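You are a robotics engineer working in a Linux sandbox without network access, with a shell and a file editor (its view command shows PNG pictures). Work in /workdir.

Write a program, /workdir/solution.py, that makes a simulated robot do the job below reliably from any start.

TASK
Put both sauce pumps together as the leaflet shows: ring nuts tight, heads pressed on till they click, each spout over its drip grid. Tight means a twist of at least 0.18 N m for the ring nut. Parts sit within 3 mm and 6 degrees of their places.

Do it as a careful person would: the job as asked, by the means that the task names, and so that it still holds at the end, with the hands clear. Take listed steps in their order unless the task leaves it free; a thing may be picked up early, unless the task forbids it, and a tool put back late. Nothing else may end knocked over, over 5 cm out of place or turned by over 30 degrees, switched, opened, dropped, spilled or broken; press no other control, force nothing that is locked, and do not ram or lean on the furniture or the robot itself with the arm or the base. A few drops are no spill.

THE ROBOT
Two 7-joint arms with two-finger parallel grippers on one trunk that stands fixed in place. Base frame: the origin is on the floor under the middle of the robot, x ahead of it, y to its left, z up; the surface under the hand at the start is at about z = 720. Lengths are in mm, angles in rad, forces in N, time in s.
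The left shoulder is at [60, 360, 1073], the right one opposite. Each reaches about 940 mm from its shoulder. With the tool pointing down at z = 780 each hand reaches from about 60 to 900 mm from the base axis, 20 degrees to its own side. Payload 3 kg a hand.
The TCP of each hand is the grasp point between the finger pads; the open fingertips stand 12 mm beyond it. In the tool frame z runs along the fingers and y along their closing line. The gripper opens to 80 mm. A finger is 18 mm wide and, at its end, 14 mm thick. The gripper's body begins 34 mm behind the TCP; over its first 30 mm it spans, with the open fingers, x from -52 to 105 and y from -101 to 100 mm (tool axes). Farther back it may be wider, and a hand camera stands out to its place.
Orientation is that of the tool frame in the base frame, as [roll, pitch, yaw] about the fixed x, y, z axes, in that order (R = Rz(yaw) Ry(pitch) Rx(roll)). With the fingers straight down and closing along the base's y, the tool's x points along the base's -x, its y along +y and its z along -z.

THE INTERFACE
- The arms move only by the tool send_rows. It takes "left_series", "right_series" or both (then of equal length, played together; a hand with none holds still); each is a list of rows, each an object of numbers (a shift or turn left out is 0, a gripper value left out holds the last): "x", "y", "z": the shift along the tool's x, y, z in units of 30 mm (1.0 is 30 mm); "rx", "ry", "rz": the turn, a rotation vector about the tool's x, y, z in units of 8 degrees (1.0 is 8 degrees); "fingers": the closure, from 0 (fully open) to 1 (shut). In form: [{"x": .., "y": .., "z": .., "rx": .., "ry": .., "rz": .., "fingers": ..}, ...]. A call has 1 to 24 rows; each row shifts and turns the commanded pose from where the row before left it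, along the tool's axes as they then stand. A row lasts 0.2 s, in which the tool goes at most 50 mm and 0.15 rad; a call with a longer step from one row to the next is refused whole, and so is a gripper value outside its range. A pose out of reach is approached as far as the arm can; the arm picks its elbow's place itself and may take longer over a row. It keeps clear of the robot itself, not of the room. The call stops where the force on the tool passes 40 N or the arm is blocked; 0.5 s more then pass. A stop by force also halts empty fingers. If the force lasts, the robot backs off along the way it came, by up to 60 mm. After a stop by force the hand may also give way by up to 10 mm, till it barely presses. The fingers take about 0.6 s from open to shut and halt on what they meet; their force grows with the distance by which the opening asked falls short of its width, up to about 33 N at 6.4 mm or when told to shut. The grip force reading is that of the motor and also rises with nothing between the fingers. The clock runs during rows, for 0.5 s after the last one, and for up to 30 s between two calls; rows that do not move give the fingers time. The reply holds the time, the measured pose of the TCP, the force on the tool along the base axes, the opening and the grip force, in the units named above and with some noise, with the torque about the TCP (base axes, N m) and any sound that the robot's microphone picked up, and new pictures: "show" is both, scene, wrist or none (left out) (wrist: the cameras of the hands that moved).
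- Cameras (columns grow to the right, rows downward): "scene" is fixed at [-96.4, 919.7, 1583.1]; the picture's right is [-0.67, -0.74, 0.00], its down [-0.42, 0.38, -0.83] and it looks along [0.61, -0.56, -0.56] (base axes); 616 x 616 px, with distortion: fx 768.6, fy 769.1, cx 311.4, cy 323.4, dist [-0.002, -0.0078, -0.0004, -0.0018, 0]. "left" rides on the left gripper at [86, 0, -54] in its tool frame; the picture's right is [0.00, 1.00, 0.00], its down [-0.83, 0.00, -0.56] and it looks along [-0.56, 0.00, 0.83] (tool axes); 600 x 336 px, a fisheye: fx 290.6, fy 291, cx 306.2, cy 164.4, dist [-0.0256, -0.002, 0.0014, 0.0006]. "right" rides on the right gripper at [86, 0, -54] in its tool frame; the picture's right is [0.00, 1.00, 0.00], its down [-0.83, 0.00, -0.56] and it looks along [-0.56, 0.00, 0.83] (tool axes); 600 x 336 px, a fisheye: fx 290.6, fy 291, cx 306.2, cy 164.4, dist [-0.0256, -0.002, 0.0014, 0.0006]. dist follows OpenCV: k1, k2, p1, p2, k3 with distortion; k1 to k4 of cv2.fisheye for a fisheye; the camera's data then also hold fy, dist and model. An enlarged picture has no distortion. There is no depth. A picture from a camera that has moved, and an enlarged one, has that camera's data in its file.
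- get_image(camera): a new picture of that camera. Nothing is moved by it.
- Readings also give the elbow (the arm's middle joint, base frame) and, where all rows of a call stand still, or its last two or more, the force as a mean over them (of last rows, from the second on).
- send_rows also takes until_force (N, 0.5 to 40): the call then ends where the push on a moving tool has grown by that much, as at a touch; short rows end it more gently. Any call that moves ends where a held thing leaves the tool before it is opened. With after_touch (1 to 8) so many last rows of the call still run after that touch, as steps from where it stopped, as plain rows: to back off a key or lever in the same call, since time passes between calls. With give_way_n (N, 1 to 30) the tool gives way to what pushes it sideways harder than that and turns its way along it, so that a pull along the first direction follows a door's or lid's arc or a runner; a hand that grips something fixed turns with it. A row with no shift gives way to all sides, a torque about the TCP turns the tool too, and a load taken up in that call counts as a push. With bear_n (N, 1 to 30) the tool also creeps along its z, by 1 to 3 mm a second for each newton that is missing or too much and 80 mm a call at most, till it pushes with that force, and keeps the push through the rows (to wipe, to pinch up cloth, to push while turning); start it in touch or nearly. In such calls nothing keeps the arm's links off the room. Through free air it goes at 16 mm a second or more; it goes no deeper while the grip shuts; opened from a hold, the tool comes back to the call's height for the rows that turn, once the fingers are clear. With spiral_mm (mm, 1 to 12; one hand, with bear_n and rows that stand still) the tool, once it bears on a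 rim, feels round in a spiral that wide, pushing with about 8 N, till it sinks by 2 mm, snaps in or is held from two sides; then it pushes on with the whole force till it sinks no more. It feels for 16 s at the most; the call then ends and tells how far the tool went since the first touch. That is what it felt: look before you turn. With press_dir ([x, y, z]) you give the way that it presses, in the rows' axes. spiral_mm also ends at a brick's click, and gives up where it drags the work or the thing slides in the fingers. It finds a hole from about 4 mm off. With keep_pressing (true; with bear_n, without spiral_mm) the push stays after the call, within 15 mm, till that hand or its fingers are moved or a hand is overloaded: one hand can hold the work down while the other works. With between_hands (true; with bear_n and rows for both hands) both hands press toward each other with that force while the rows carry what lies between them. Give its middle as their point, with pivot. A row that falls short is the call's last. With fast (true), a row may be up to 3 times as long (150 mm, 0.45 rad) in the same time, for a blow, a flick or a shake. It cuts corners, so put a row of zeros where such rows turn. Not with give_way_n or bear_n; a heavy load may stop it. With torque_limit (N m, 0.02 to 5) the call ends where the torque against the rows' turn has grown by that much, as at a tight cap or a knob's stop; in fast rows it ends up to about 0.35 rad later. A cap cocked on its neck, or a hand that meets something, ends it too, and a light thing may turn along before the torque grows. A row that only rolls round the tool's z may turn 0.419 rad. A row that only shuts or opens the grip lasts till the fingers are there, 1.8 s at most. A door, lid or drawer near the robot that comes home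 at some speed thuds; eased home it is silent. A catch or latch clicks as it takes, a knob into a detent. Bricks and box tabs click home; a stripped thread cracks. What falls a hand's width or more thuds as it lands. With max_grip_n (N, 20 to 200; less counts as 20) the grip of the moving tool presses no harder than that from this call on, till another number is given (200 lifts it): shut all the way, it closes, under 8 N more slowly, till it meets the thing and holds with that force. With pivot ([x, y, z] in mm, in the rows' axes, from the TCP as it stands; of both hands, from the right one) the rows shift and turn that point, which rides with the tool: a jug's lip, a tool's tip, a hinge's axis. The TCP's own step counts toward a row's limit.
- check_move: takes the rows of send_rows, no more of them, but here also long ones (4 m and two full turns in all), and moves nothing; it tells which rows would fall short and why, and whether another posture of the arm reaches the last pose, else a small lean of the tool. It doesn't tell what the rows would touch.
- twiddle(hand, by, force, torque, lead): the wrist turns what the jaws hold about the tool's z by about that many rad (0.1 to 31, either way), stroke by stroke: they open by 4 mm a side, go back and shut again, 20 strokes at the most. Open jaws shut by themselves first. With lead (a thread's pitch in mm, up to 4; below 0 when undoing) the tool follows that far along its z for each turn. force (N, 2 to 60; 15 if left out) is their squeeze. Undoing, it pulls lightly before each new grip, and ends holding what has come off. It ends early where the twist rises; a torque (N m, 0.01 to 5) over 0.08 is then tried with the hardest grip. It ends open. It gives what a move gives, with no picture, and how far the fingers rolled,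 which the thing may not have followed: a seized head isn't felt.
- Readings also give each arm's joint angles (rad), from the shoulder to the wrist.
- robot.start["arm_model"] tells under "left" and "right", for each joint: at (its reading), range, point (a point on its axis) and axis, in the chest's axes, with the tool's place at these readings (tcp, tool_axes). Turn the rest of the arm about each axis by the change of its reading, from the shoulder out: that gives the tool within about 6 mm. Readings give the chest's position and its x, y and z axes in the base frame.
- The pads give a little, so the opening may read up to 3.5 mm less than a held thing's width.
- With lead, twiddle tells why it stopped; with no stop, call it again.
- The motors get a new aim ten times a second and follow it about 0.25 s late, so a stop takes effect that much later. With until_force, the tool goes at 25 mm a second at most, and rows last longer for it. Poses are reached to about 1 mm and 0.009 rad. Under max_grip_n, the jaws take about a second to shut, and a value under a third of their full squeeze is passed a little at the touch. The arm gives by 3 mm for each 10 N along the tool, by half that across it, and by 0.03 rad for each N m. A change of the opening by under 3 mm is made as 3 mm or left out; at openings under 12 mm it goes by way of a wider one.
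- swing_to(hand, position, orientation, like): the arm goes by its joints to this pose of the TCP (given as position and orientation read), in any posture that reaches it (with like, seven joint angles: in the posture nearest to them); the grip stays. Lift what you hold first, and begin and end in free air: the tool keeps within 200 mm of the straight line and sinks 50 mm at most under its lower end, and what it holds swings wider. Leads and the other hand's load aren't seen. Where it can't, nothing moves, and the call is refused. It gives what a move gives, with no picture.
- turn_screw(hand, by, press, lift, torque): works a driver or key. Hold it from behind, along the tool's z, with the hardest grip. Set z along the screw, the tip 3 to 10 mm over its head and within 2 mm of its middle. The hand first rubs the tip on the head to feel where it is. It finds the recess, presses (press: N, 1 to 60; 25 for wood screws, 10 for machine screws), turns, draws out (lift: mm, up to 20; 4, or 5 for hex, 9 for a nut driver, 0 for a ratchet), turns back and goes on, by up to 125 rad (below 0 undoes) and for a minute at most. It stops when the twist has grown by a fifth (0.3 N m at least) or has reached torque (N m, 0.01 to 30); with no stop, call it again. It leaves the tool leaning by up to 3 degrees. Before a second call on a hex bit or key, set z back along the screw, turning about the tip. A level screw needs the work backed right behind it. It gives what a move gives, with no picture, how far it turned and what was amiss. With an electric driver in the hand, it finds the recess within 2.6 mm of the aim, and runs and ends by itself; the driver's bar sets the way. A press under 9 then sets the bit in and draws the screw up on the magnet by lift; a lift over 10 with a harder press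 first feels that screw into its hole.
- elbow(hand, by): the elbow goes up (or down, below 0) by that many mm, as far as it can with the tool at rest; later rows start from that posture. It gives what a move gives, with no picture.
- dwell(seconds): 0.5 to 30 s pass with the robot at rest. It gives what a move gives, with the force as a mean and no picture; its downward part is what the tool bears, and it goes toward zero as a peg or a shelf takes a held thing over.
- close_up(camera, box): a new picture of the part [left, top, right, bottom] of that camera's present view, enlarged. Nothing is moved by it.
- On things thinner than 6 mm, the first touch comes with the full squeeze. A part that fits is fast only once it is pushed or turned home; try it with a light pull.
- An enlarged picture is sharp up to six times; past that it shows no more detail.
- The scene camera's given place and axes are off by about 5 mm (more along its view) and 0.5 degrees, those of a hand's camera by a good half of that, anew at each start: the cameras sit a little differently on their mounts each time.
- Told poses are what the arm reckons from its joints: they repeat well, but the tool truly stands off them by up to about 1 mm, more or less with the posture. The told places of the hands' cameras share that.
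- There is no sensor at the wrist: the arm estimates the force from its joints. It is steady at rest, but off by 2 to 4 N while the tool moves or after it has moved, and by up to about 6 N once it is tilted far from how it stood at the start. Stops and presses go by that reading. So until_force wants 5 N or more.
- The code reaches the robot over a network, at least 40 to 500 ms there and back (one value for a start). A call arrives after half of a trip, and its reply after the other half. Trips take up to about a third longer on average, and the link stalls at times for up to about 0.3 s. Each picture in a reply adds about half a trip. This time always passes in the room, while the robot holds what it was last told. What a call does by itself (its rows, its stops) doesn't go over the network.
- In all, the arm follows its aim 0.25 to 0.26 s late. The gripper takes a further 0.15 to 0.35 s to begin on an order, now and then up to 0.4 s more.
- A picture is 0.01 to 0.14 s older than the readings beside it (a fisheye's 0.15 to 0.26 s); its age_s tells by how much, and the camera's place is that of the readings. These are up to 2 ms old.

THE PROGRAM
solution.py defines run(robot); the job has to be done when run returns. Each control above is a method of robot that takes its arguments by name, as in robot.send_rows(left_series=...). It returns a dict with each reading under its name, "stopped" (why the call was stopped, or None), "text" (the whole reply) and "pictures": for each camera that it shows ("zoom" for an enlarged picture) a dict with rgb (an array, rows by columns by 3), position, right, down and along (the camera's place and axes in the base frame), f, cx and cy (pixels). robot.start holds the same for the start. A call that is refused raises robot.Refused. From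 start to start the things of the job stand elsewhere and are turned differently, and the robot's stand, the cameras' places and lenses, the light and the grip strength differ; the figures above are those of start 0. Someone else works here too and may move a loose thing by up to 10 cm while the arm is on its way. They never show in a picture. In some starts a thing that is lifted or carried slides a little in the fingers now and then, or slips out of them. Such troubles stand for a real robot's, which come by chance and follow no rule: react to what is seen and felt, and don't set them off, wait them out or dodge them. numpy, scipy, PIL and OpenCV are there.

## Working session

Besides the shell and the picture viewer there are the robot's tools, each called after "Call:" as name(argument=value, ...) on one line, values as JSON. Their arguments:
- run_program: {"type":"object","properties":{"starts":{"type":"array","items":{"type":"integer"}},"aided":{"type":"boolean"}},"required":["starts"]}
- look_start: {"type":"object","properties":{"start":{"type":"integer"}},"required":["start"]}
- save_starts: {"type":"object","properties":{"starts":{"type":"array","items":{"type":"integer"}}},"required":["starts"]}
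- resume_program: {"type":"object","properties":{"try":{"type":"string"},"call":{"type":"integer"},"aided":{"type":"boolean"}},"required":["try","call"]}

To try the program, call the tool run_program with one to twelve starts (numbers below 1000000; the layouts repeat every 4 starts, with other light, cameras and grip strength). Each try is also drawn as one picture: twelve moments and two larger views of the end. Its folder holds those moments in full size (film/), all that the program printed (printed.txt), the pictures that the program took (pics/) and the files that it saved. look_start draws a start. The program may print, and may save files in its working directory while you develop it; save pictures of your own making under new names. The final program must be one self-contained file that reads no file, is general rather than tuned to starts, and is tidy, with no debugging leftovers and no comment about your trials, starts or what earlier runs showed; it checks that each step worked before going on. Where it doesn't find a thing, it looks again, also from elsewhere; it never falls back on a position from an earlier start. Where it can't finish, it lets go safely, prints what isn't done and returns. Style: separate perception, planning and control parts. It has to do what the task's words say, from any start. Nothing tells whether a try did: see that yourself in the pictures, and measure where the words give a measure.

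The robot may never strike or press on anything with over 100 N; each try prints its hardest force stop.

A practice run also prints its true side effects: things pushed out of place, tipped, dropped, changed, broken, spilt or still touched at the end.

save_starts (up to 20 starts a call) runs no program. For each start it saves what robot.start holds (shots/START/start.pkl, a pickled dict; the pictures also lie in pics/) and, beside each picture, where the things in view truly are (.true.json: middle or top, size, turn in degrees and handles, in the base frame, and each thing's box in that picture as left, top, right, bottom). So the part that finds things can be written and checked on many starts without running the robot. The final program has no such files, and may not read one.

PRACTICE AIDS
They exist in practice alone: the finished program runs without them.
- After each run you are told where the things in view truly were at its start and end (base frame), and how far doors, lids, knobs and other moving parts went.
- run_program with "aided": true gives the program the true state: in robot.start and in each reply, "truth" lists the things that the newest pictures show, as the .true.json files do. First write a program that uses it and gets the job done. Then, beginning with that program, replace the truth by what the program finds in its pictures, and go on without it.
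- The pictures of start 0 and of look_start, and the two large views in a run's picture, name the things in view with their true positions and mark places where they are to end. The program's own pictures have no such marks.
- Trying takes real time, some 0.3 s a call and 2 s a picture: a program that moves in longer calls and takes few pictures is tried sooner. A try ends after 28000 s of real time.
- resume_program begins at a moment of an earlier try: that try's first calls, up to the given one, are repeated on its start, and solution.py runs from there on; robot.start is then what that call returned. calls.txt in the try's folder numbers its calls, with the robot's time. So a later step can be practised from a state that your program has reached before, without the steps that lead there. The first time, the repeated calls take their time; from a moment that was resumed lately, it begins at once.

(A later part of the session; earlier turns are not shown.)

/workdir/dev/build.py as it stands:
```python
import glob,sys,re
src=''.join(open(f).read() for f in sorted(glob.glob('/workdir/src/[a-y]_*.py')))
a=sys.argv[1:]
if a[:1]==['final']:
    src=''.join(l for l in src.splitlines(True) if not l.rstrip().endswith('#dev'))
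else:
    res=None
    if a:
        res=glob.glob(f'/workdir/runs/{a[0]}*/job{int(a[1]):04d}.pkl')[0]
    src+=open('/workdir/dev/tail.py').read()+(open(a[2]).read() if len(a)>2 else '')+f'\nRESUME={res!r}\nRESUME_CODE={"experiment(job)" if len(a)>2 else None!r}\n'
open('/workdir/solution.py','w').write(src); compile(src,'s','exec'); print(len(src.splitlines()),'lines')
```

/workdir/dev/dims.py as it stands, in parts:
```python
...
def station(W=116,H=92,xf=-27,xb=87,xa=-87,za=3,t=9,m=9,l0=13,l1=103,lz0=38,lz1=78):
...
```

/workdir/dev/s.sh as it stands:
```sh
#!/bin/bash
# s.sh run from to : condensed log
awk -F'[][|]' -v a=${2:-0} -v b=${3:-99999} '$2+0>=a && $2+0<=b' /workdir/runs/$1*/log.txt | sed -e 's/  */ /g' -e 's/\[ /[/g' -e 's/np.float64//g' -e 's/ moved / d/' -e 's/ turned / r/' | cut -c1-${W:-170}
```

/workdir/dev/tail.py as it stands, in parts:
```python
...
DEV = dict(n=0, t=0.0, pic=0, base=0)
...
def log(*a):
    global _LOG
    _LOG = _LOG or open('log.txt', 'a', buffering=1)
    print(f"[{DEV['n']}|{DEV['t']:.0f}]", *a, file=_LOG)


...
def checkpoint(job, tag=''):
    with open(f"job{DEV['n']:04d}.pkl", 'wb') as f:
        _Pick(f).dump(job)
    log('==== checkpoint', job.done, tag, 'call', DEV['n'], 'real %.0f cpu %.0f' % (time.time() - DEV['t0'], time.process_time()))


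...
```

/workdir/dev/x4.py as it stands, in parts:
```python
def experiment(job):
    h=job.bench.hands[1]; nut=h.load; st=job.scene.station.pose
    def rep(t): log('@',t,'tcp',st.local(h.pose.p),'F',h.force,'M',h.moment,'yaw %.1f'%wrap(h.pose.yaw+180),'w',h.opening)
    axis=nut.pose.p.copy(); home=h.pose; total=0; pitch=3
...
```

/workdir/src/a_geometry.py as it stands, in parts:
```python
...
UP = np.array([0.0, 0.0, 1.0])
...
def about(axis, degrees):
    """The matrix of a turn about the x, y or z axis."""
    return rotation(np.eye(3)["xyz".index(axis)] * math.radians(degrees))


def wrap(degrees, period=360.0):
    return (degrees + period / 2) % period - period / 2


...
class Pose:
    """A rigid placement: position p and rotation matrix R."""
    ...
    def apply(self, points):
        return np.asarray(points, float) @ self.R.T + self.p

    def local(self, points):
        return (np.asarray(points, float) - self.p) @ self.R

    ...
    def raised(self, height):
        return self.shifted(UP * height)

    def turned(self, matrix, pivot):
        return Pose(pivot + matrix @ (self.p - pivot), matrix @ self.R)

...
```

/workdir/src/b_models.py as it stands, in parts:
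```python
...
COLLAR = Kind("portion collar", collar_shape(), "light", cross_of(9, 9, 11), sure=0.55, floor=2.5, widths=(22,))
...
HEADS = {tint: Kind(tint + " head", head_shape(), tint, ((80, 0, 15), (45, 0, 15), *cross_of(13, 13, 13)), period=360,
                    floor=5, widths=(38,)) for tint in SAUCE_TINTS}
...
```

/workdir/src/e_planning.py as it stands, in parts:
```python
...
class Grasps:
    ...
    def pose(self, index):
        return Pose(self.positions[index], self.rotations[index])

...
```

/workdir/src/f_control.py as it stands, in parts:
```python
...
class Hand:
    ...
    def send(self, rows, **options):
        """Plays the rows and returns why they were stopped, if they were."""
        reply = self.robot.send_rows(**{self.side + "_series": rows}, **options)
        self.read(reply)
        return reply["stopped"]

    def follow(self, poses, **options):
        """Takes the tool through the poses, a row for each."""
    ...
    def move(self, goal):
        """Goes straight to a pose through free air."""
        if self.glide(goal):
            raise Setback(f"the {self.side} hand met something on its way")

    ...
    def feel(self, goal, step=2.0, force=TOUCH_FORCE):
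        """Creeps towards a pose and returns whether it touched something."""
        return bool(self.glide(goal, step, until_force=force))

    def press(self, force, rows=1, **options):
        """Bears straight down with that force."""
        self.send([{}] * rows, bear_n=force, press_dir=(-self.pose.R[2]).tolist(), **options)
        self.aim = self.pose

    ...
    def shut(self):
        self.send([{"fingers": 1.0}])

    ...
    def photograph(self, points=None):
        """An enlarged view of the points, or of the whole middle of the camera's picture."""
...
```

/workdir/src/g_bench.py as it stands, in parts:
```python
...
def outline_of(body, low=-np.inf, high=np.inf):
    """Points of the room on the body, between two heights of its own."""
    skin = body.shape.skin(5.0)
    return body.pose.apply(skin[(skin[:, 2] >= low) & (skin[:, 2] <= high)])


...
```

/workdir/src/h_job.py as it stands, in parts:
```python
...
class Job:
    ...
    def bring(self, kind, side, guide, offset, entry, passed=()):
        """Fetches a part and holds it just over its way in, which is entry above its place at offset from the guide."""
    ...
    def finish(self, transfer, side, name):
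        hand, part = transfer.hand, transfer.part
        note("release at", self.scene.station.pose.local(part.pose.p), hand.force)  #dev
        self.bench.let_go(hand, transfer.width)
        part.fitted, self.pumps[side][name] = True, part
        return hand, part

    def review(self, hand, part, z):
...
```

```bash
cd /workdir && W=330 dev/s.sh 016 286 | grep "STOP\|====\|heard\|@\|REF" | sed 's/^\[\([0-9]*\)|[0-9]*\]/\1/'; tail -3 runs/016*/log.txt
```

```text
431 @ pressed tcp [27.9 57.66 143.17] F [-2.1 0.6 4.6] M [0.01 0.03 -0.04] yaw 6.6 w 51.0
432 @ turn 0 total 45 None tcp [27.71 57.45 142.77] F [1. -1.2 4.3] M [0.24 0.07 -0.07] yaw -38.2 w 51.0
435 @ regrip tcp [27.86 58.26 140.37] F [-0.2 0.3 0.7] M [-0.01 0.08 -0.07] yaw 51.5 w 51.0
436 @ turn 1 total 135 None tcp [27.87 58.06 140.47] F [-1.3 -1.3 1.4] M [0.18 -0.09 -0.01] yaw -38.6 w 51.0
439 @ regrip tcp [27.55 58.34 142.67] F [-0.2 -0.1 0.1] M [0.04 -0.02 -0.09] yaw 51.6 w 51.1
440 @ turn 2 total 225 None tcp [27.55 58.34 141.87] F [-2. -0.2 0. ] M [0.17 -0.01 -0.05] yaw -38.5 w 51.1
443 @ regrip tcp [27.99 57.77 141.57] F [-0.6 -0.1 0.5] M [0.06 0.03 -0.02] yaw 51.9 w 51.1
444 @ turn 3 total 316 None tcp [27.78 57.95 140.97] F [0.4 -0.2 0.3] M [0.22 0.09 -0.13] yaw -38.4 w 51.0
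447 @ regrip tcp [27.39 57.82 140.87] F [-0.6 0.6 1.6] M [-0.04 0.01 -0.05] yaw 51.3 w 51.1
448 @ turn 4 total 406 None tcp [27.15 58.31 139.97] F [-3.5 0.9 2.1] M [0.27 0.14 -0.16] yaw -38.5 w 51.1
451 @ regrip tcp [28.61 57.51 138.67] F [-3.8 1.1 0.3] M [0.14 -0.08 -0.11] yaw 51.5 w 51.1
452 @ turn 5 total 495 None tcp [28.47 58.1 138.77] F [-2.3 1.4 -0.6] M [0.41 0.11 0.12] yaw -38.2 w 51.1
455 @ regrip tcp [27.9 57.56 138.57] F [-0.6 0.4 0.2] M [0.05 0.11 0.04] yaw 51.4 w 51.0
456 @ turn 6 total 585 None tcp [27.87 58.06 138.07] F [-3.9 2.3 2. ] M [0.22 0.16 0.08] yaw -38.4 w 51.0
459 @ regrip tcp [28.02 57.36 138.47] F [0. 0. 2.6] M [0.07 0.11 -0.06] yaw 51.4 w 51.1
460 @ turn 7 total 675 None tcp [27.98 57.96 138.07] F [-4.3 2.5 4. ] M [0.15 -0.05 0.12] yaw -38.4 w 51.1
463 @ regrip tcp [28.18 57.98 138.67] F [-1.5 -0.5 5.5] M [0.26 0.14 -0.15] yaw 51.4 w 51.1
464 send_ l 15 {'torque_limit': 0.35} [823.5 264.9 860.8] F [-1.7 -0.3 1.9] M [0.22 0.04 -0.15] w 51.1 STOP:stopped in row 15 (left hand): the torque grew by the amount asked; the commanded pose is now the measured one stopped in row 15 (left hand): the torque grew by the amount asked; the commanded pose is now the measure
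464 @ turn 8 total 761 stopped in row 15 (left hand): the torque grew by the amount asked; the commanded pose is now the measured one tcp [27.95 58.36 138.07] F [-1.7 -0.3 1.9] M [0.22 0.04 -0.15] yaw -34.9 w 51.1
467 @ still tcp [27.96 58.16 138.07] F [-1.5 0.3 0.7] M [0.16 -0.02 -0.16] yaw -34.9 w 51.1
467 ==== checkpoint 6 call 467 real 260 cpu 1
470 @ regrip tcp [28.25 58.38 138.67] F [-1.6 0.8 3.2] M [-0.21 0.03 -0.14] yaw 26.7 w 51.0
471 @ step None tcp [28.18 57.98 138.67] F [-1.1 1.2 5.8] M [-0.19 0.1 -0.11] yaw 25.1 w 51.0
472 @ step None tcp [28.28 57.98 138.57] F [0.7 1.8 6.6] M [-0.21 0.15 -0.04] yaw 23.4 w 51.0
473 @ step None tcp [28.18 57.88 138.57] F [-0.8 2.7 8.3] M [-0.23 0.17 -0.04] yaw 22.1 w 51.0
474 @ step None tcp [28.18 57.88 138.57] F [-1.4 3.3 7.9] M [-0.26 -0.02 0.04] yaw 20.5 w 51.0
475 @ step None tcp [28.39 57.79 138.57] F [-1.5 2.1 9.5] M [-0.31 0.04 0.04] yaw 19.1 w 51.0
476 @ step None tcp [28.49 57.8 138.57] F [-2.5 1.7 10.5] M [-0.4 0.01 0.01] yaw 18.0 w 51.0
477 @ step None tcp [28.5 57.7 138.57] F [2.3 0.9 9.3] M [-0.51 -0.02 -0.07] yaw 16.5 w 51.0
478 @ step None tcp [28.5 57.7 138.47] F [1.2 1.3 12.1] M [-0.16 -0.13 -0.01] yaw 15.1 w 51.0
479 @ open tcp [28.1 57.67 138.67] F [-0.1 0.9 0.6] M [0.09 0.15 -0.14] yaw 15.1 w 62.0
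[479|726] @ open tcp [ 28.1   57.67 138.67] F [-0.1  0.9  0.6] M [ 0.09  0.15 -0.14] yaw 15.1 w 62.0
[480|728] send_ l 3  [822.1 263.2 924.6] F [1.4 0.2 0.1] M [ 0.05  0.26 -0.01] w 62.0   
[483|730] END real 326 cpu 1
```

```bash
cd /workdir && dev/s.sh 016 431 435 | grep -v @;  dev/s.sh 016 461 470 | grep -v @ | cut -c1-120; cat > dev/x5.py <<'E'

def experiment(job):
    h=job.bench.hands[1]; nut=h.load; st=job.scene.station.pose
    def rep(t): log('@',t,'z %.1f'%st.local(h.pose.p)[2],'F',h.force,'M',h.moment,'yaw %.1f'%wrap(h.pose.yaw+180),'w',h.opening,'heard' in h.report)
    axis=nut.pose.p.copy(); home=h.pose.raised(2.5); now=0
    def turn(to,step=6,**k):
        nonlocal now
        n=math.ceil(abs(to-now)/step)
        s=h.follow([home.turned(about('z',a),axis) for a in np.linspace(now,to,n+1)[1:]],**k); now=to; return s
    for j in range(3):
        h.send([{'fingers':1-62/80}]); turn(85); h.shut(); rep('regrip')
        for i in range(14):
            turn(now-6,3); rep('step')
            if 'heard' in h.report: break
        if abs(h.moment[2])>0.5: break
    h.send([{'fingers':1-62/80}]); rep('open'); h.load=None; h.move(h.pose.raised(70)); h.photograph()
E
python3 dev/build.py 016 467 dev/x5.py
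```

```text
[431|608] send_ l 3 {'bear_n': 5, 'press_dir': [0.16721084248270435, 0.0064997895924137645, 0.9858997347050451]} [823.4 264.2 865.9] F [-2.1 0.6 4.6] M [0.01 0.03 -0.04] 
[432|610] send_ l 8 {'torque_limit': 0.35} [823.2 264. 865.5] F [1. -1.2 4.3] M [0.24 0.07 -0.07] w 51.0 
[433|612] send_ l 1 {'fingers': 0.22} [823. 264.1 863.2] F [-0.1 -0.2 -0.2] M [0.17 0.11 -0.05] w 62.0 
[434|616] send_ l 15 [823.4 264.8 863.2] F [-0.3 0.2 0.7] M [0.04 0.1 -0.06] w 62.0 
[435|618] send_ l 1 {'fingers': 1.0} [823.4 264.8 863.1] F [-0.2 0.3 0.7] M [-0.01 0.08 -0.07] w 51.0 
[461|695] send_ l 1 {'fingers': 0.22} [823.3 264.3 861.1] F [-1.1 0. 1.6] M [0.08 0.01 -0.06] w 62.1 
[462|699] send_ l 15 [823.7 264.5 861.3] F [-1.4 0.5 5.6] M [0.09 0.01 -0.16] w 62.1 
[463|701] send_ l 1 {'fingers': 1.0} [823.7 264.5 861.4] F [-1.5 -0.5 5.5] M [0.26 0.14 -0.15] w 51.1 
[464|707] send_ l 15 {'torque_limit': 0.35} [823.5 264.9 860.8] F [-1.7 -0.3 1.9] M [0.22 0.04 -0.15] w 51.1 STOP:stoppe
[467|710] send_ l 3 [823.5 264.7 860.8] F [-1.5 0.3 0.7] M [0.16 -0.02 -0.16] w 51.1 
[467|710] ==== checkpoint 6 call 467 real 260 cpu 1
[468|712] send_ l 1 {'fingers': 0.22} [823.6 264.6 861.2] F [-1.6 -0.2 1.6] M [0.2 0.01 -0.21] w 62.1 
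[469|714] send_ l 11 [824. 264.8 861.4] F [-1.2 1.2 3.5] M [0.04 0.11 -0.08] w 62.1 
[470|716] send_ l 1 {'fingers': 1.0} [823.8 264.9 861.4] F [-1.6 0.8 3.2] M [-0.21 0.03 -0.14] w 51.0 
1754 lines
```

Call:
resume_program(try="016_start1", call=467)

```text
start 1: the program ran to its end; ended at 766 s after 38 calls; force stops 0; side effects: none; picture: runs/017_start1/film.png
truly, at the start (base frame, mm): sauce station middle [790.0, 208.0, 769.0], turned -94.0 degrees; drip grid middle [637.0, 274.0, 730.0], turned -101.0 degrees; pump lid middle [845.0, 405.0, 738.0], turned -87.0 degrees; pump barrel middle [945.0, 540.0, 766.0], turned -116.0 degrees; valve ball middle [586.0, 194.0, 738.0], turned -70.0 degrees; spring middle [789.0, -148.0, 748.0], turned -104.0 degrees; plunger middle [707.0, 564.0, 762.0], turned -64.0 degrees; portion collar middle [741.0, 28.0, 729.0], turned -104.0 degrees; drip grid middle [607.0, 67.0, 730.0], turned -87.0 degrees; pump lid middle [844.0, -31.0, 738.0], turned -72.0 degrees; pump barrel middle [868.0, -183.0, 769.0], turned -94.0 degrees; valve ball middle [602.0, 152.0, 738.0], turned -70.0 degrees; spring middle [703.0, -140.0, 748.0], turned -72.0 degrees; plunger middle [815.0, 535.0, 762.0], turned -101.0 degrees; portion collar middle [662.0, 57.0, 729.0], turned -104.0 degrees; ring nut middle [741.0, 411.0, 736.0], turned -81.0 degrees
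truly, at the end (base frame, mm): sauce station middle [790.0, 208.0, 769.0], turned -94.0 degrees; drip grid middle [736.0, 270.0, 738.0], turned -94.0 degrees; pump lid middle [823.0, 264.0, 823.0], turned -95.0 degrees; spring middle [789.0, -148.0, 748.0], turned -104.0 degrees; plunger middle [823.0, 265.0, 855.0], turned 42.0 degrees; portion collar middle [741.0, 28.0, 729.0], turned -104.0 degrees; drip grid middle [729.0, 155.0, 738.0], turned 87.0 degrees; pump lid middle [815.0, 149.0, 823.0], turned -3.0 degrees; pump barrel middle [815.0, 149.0, 805.0], turned -68.0 degrees; valve ball middle [602.0, 153.0, 738.0], turned -70.0 degrees; plunger middle [815.0, 535.0, 762.0], turned -101.0 degrees; portion collar middle [662.0, 57.0, 729.0], turned -104.0 degrees; ring nut middle [823.0, 264.0, 842.0], turned 113.0 degrees; pump head middle [618.0, -81.0, 736.0], turned 22.0 degrees; ring nut middle [724.0, -36.0, 736.0], turned -88.0 degrees; pump head middle [642.0, 414.0, 736.0], turned -170.0 degrees
```

```bash
cd /workdir && W=230 dev/s.sh 017 286 | grep "STOP\|====\|heard\|@\|REF" | sed 's/^\[\([0-9]*\)|[0-9]*\]/\1/'; tail -1 runs/017*/log.txt
```

```text
470 @ regrip z 140.3 F [0.5 0.1 -0.1] M [0.05 0.14 -0.03] yaw 49.8 w 50.7 False
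471 @ step z 140.2 F [0.3 -0.5 0.3] M [0.22 0.22 0.02] yaw 44.0 w 50.7 False
472 @ step z 140.2 F [-0.6 1.4 0.1] M [-0.04 0.13 -0.06] yaw 38.0 w 50.7 False
473 @ step z 140.2 F [-0.3 -0.7 0.2] M [0.24 0.02 -0.13] yaw 32.2 w 50.7 False
474 @ step z 140.1 F [-1.7 0.1 -0.2] M [0.12 0.11 -0.13] yaw 26.0 w 50.7 False
475 @ step z 140.3 F [-1.4 -0.1 0. ] M [0.17 0.07 -0.11] yaw 20.3 w 50.7 False
476 @ step z 140.5 F [-0.7 0.1 0.6] M [0.23 0.08 -0.04] yaw 14.1 w 50.7 False
477 @ step z 140.5 F [-0.9 0. 0.4] M [0.13 0.18 -0.14] yaw 8.2 w 50.7 False
478 @ step z 140.5 F [0.7 -0.4 0.4] M [0.2 0.29 -0.09] yaw 2.2 w 50.7 False
479 @ step z 140.7 F [-0.3 0.4 0.4] M [-0.06 0.06 -0.02] yaw -4.0 w 50.7 False
480 @ step z 140.5 F [-0.9 -0.2 0.3] M [0.2 0.18 0.01] yaw -9.9 w 50.7 False
481 @ step z 140.6 F [0. 0.2 0.6] M [0.15 0.2 -0.04] yaw -15.8 w 50.7 False
482 @ step z 141.2 F [-1.2 0.5 0.3] M [0.15 0.05 -0.06] yaw -22.0 w 50.7 False
483 @ step z 140.6 F [-0.3 -0.5 0.5] M [0.15 0.26 -0.1 ] yaw -27.6 w 50.7 False
484 @ step z 141.1 F [-0.8 -0.3 0.3] M [0.24 0.05 -0.18] yaw -33.8 w 50.7 False
487 @ regrip z 140.4 F [-0.4 0.5 -0.9] M [0.03 0.02 -0.01] yaw 50.0 w 50.6 False
488 @ step z 140.4 F [0.5 0.1 0.2] M [0.11 0.09 0.02] yaw 44.0 w 50.6 False
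489 @ step z 140.1 F [0.3 -1.6 0.5] M [0.25 0.05 -0.11] yaw 38.3 w 50.6 False
490 @ step z 140.3 F [-0.5 0.4 0.6] M [-0.07 0.08 -0.19] yaw 32.2 w 50.6 False
491 @ step z 140.5 F [-0.4 -0.8 0.4] M [0.1 0.06 -0.02] yaw 26.0 w 50.6 False
492 @ step z 140.7 F [-0.8 -0.8 -0.7] M [0.21 0.08 -0.08] yaw 20.2 w 50.6 False
493 @ step z 141.5 F [-2.5 -0.1 0.6] M [0.18 0.09 -0.07] yaw 14.0 w 50.6 False
494 @ step z 141.2 F [-2. -0.9 -0.5] M [0.15 0. -0.05] yaw 8.1 w 50.6 False
495 @ step z 140.5 F [-0.9 -1. 0.8] M [0.2 0.12 -0.1 ] yaw 2.0 w 50.6 False
496 @ step z 141.1 F [-1. -0.2 0.5] M [0.13 0.04 -0.05] yaw -3.9 w 50.6 False
497 @ step z 140.4 F [-1.7 0.7 -0.3] M [0.1 0.18 0.09] yaw -9.8 w 50.6 False
498 @ step z 140.7 F [-4.4 0.1 -0.5] M [0.07 0.12 0.46] yaw -14.9 w 50.6 False
499 @ step z 141.0 F [0.2 -2.7 0.9] M [0.24 0.13 0.63] yaw -21.3 w 50.6 False
500 @ step z 140.4 F [-0.7 -0.9 2.3] M [0.08 0.02 0.61] yaw -27.2 w 50.6 False
501 @ step z 140.3 F [-2.5 0.6 2.1] M [0.18 0.17 0.71] yaw -33.3 w 50.8 False
502 @ open z 140.3 F [-0.6 0. 0. ] M [0.17 0.07 -0.06] yaw -34.9 w 61.8 False
[505|765] END real 119 cpu 1
```

```bash
cd /workdir && cat > dev/x6.py <<'E'

def experiment(job):
    h=job.bench.hands[1]; nut=h.load; st=job.scene.station.pose; h.load=None; DEV['n']=505
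    h.send([{}]); h.aim=h.pose; side=1; P=job.pumps[side]; pl=P['plunger']
    pl.pose=Pose(P['barrel'].pose.p+57*UP); nut.pose=Pose(P['barrel'].pose.p+70.5*UP); nut.fitted=True; P['nut']=nut
    def rep(t): log('@',t,'part',st.local(part.pose.p),'F',h.force,'M',h.moment,'w',h.opening,'heard' in h.report)
    transfer,over=job.bring(COLLAR,side,pl,Pose((0,0,40)),38,[pl]); part=h.load
    log('stem top',st.local(pl.pose.apply([0,0,78])))
    for z in (32,5,-4):
        t=h.feel(over(z),1.0 if z!=5 else 3); rep(f'feel {z} {t}')
        if t: break
    job.review(*job.finish(transfer,side,'collar'),132.5)
    checkpoint(job)
    transfer,over=job.bring(HEADS['red'],side,pl,Pose((0,0,60),pl.pose.R.T@st.R@about('z',180)),18,[pl]); h=transfer.hand; part=h.load
    log('stem top',st.local(pl.pose.apply([0,0,78])),'hold',h.hold.p)
    t=h.feel(over(-8),1.0); rep(f'feel {t}')
    h.photograph(outline_of(part))
    checkpoint(job)
    for f in (8,14,20,26,30):
        h.press(f,5); rep(f'press {f}')
        if 'heard' in h.report: break
    h.photograph(outline_of(part))
    job.review(*job.finish(transfer,side,'head'),153)
E
python3 dev/build.py 016 467 dev/x6.py
```

```text
1761 lines
```

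Call:
resume_program(try="017_start1", call=505)

```text
start 1: the program ran to its end; ended at 880 s after 81 calls; force stops 0; side effects: none; picture: runs/018_start1/film.png
truly, at the start (base frame, mm): sauce station middle [790.0, 208.0, 769.0], turned -94.0 degrees; drip grid middle [637.0, 274.0, 730.0], turned -101.0 degrees; pump lid middle [845.0, 405.0, 738.0], turned -87.0 degrees; pump barrel middle [945.0, 540.0, 766.0], turned -116.0 degrees; valve ball middle [586.0, 194.0, 738.0], turned -70.0 degrees; spring middle [789.0, -148.0, 748.0], turned -104.0 degrees; plunger middle [707.0, 564.0, 762.0], turned -64.0 degrees; portion collar middle [741.0, 28.0, 729.0], turned -104.0 degrees; drip grid middle [607.0, 67.0, 730.0], turned -87.0 degrees; pump lid middle [844.0, -31.0, 738.0], turned -72.0 degrees; pump barrel middle [868.0, -183.0, 769.0], turned -94.0 degrees; valve ball middle [602.0, 152.0, 738.0], turned -70.0 degrees; spring middle [703.0, -140.0, 748.0], turned -72.0 degrees; plunger middle [815.0, 535.0, 762.0], turned -101.0 degrees; portion collar middle [662.0, 57.0, 729.0], turned -104.0 degrees; ring nut middle [741.0, 411.0, 736.0], turned -81.0 degrees
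truly, at the end (base frame, mm): sauce station middle [790.0, 208.0, 769.0], turned -94.0 degrees; drip grid middle [736.0, 270.0, 738.0], turned -94.0 degrees; pump lid middle [823.0, 264.0, 823.0], turned -94.0 degrees; spring middle [789.0, -148.0, 748.0], turned -104.0 degrees; plunger middle [823.0, 265.0, 856.0], turned 45.0 degrees; portion collar middle [741.0, 28.0, 729.0], turned -104.0 degrees; drip grid middle [729.0, 155.0, 738.0], turned 87.0 degrees; pump lid middle [815.0, 149.0, 823.0], turned -3.0 degrees; pump barrel middle [815.0, 149.0, 805.0], turned -68.0 degrees; valve ball middle [602.0, 153.0, 738.0], turned -70.0 degrees; plunger middle [815.0, 535.0, 762.0], turned -101.0 degrees; portion collar middle [823.0, 265.0, 861.0], turned -112.0 degrees; ring nut middle [823.0, 264.0, 842.0], turned 114.0 degrees; pump head middle [785.0, 267.0, 893.0], turned -94.0 degrees; ring nut middle [724.0, -36.0, 736.0], turned -88.0 degrees; pump head middle [642.0, 414.0, 736.0], turned -170.0 degrees
```

```bash
cd /workdir && W=260 dev/s.sh 018 286 | grep "STOP\|====\|heard\|@\|REF\|\*\|stem\|route" | sed 's/^\[\([0-9]*\)|[0-9]*\]/\1/'; tail -4 runs/018*/log.txt
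```

```text
506 route portion collar left cost 0.5 tilt 10 yaw -0->-10 to [823. 264. 858.]
512 * confirm portion collar 0.85 at [663.5 57.2 723.4] d[0.7 0.3 -0. ] r[-0. -0. 0.] lean 0.0 o0512_1
517 * confirm portion collar 1.01 at [663.2 57.4 724.1] d[-0.3 0.2 0.8] r[0. -0. 0.] lean 0.0 o0517_2
520 * grip portion collar 20.5 22
526 * in hand portion collar 0.68 at [823.1 265.2 965.5] d[0.3 0.6 0. ] r[0.1 0.3 0. ] lean 0.3 o0526_3
526 * guide red plunger 0.73 at [822. 265.7 817.8] d[-1.1 1.3 0.2] r[0.4 1.1 0. ] lean 1.2 o0526_4
529 * in hand portion collar 0.72 at [822.4 265.4 921.1] d[-1. 0.1 0.5] r[0.1 0.7 -0. ] lean 0.6 o0529_5
529 * guide red plunger 0.87 at [821.9 265.6 818.2] d[-0.1 -0.1 0.4] r[-0.2 -0.1 0. ] lean 1.0 o0529_6
533 * in hand portion collar 0.72 at [823. 265.5 901.7] d[0.2 0. -0.3] r[0.1 0.1 0. ] lean 0.4 o0533_7
533 * guide red plunger 0.81 at [821.6 265.6 819. ] d[-0.4 -0. 0.8] r[0.3 2. -0. ] lean 3.1 o0533_8
536 * lined up [-0.23 -0.41 -0.22] 0.04757511992081597
536 stem top [30.14 58.48 174.13]
537 @ feel 32 False part [30.52 58.35 167.31] F [-1. -0.6 0. ] M [0.18 -0.03 0.02] w 20.5 False
538 @ feel 5 False part [29.81 58.29 142.11] F [-0.9 -0.9 1.3] M [0.11 0.17 -0.08] w 20.5 False
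539 @ feel -4 False part [29.5 58.4 133.81] F [-0.5 -0.8 4.4] M [0.15 0.16 -0.07] w 20.5 False
539 * release at [29.5 58.4 133.81] [-0.5 -0.8 4.4]
546 * review portion collar 0.96 at [823. 264.5 856.7] d[-2. -0.4 1.5] r[-0. -0. 0.] lean 0.0 o0546_9
546 * rests at [27.49 57.91 133.94]
546 ==== checkpoint 6 call 546 real 67 cpu 4
546 route red head left cost 1.8 tilt 5 yaw 62->-54 to [825. 265. 879.]
551 * confirm red head 0.89 at [606.6 -47.3 722.5] d[1.6 0.4 -0.2] r[0. -0. -0.] lean 0.0 o0551_0
556 * confirm red head 0.83 at [606.8 -46.5 722.4] d[0.2 0.8 -0.1] r[0. 0. 0.6] lean 0.0 o0556_1
559 * grip red head 37.8 38
564 * in hand red head 0.72 at [827.1 264.9 967.5] d[1. 0.3 0.7] r[-0.4 -0.7 0.1] lean 3.8 o0564_2
564 * guide red plunger 0.69 at [820.3 265.6 819.2] d[-1.2 0. 0.2] r[-0.5 -0.4 -0. ] lean 2.6 o0564_3
568 * in hand red head 0.74 at [824.2 265.3 921.7] d[-0.2 0. -0.2] r[0.1 0. 0. ] lean 3.2 o0568_4
568 * guide red plunger 0.55 at [820.1 266.5 819.2] d[-0.2 1. -0. ] r[0.4 -0.3 0. ] lean 2.4 o0568_5
571 * in hand red head 0.74 at [823.1 266.4 903.8] d[-0.3 0.2 0.1] r[0. -0. 0.1] lean 3.2 o0571_6
571 * guide red plunger 0.32 at [820.8 264.9 819.2] d[0.7 -1.6 0. ] r[-0.1 0.3 0. ] lean 2.6 o0571_7
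572 * lined up [-0.12 -0.3 0.13] 0.08135020564520665
572 stem top [28.81 57.93 174.37] hold [1.53 0.76 17.03]
573 send_ l 24 {'until_force': 7.0} [823.9 263.6 905.1] F [-1.2 -1.8 -0.2] M [0.21 0.04 -0.04] w 37.8 STOP:stopped in row 17 (left hand): the force on the tool changed by as much as was asked; the commanded pose now lies on the row's line, as far along a
573 @ feel True part [29.72 57.56 165.3 ] F [-1.2 -1.8 -0.2] M [0.21 0.04 -0.04] w 37.8 False
575 ==== checkpoint 6 call 575 real 131 cpu 6
576 @ press 8 part [30.43 57.39 164.61] F [-1.4 -1.4 7.3] M [0.08 0.13 -0.1 ] w 37.8 False
577 @ press 14 part [30.67 57.42 163.71] F [-2.7 -2. 13.4] M [0.18 0.16 -0.14] w 37.8 False
578 send_ l 5 {'bear_n': 20, 'press_dir': [0.12169758381254772, -0.03631256351009118, 0.9919027653079275]} [824.7 263.3 899.3] F [-2.2 -0.9 17.7] M [0.15 0.26 -0.12] w 37.8 heard: snap 
578 @ press 20 part [30.68 57.36 159.51] F [-2.2 -0.9 17.7] M [0.15 0.26 -0.12] w 37.8 True
580 * release at [30.7 57.34 159.41] [-1.9 -1. 17.6]
586 * review red head 0.48 at [822.9 265.7 880.3] d[-3.3 2. 4.6] r[0.2 0.4 -1.1] lean 0.4 o0586_8
586 * rests at [27.28 59.11 157.54]
[583|878] send_ l 3  [756.1 306.1 971.9] F [-1.3  0.2  0.3] M [ 0.14 -0.04 -0.08] w 47.8   
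[586|880] * review red head 0.48 at [822.9 265.7 880.3] moved [-3.3  2.   4.6] turned [ 0.2  0.4 -1.1] lean 0.4 o0586_8
[586|880] * rests at [ 27.28  59.11 157.54]
[586|880] END real 171 cpu 7
```

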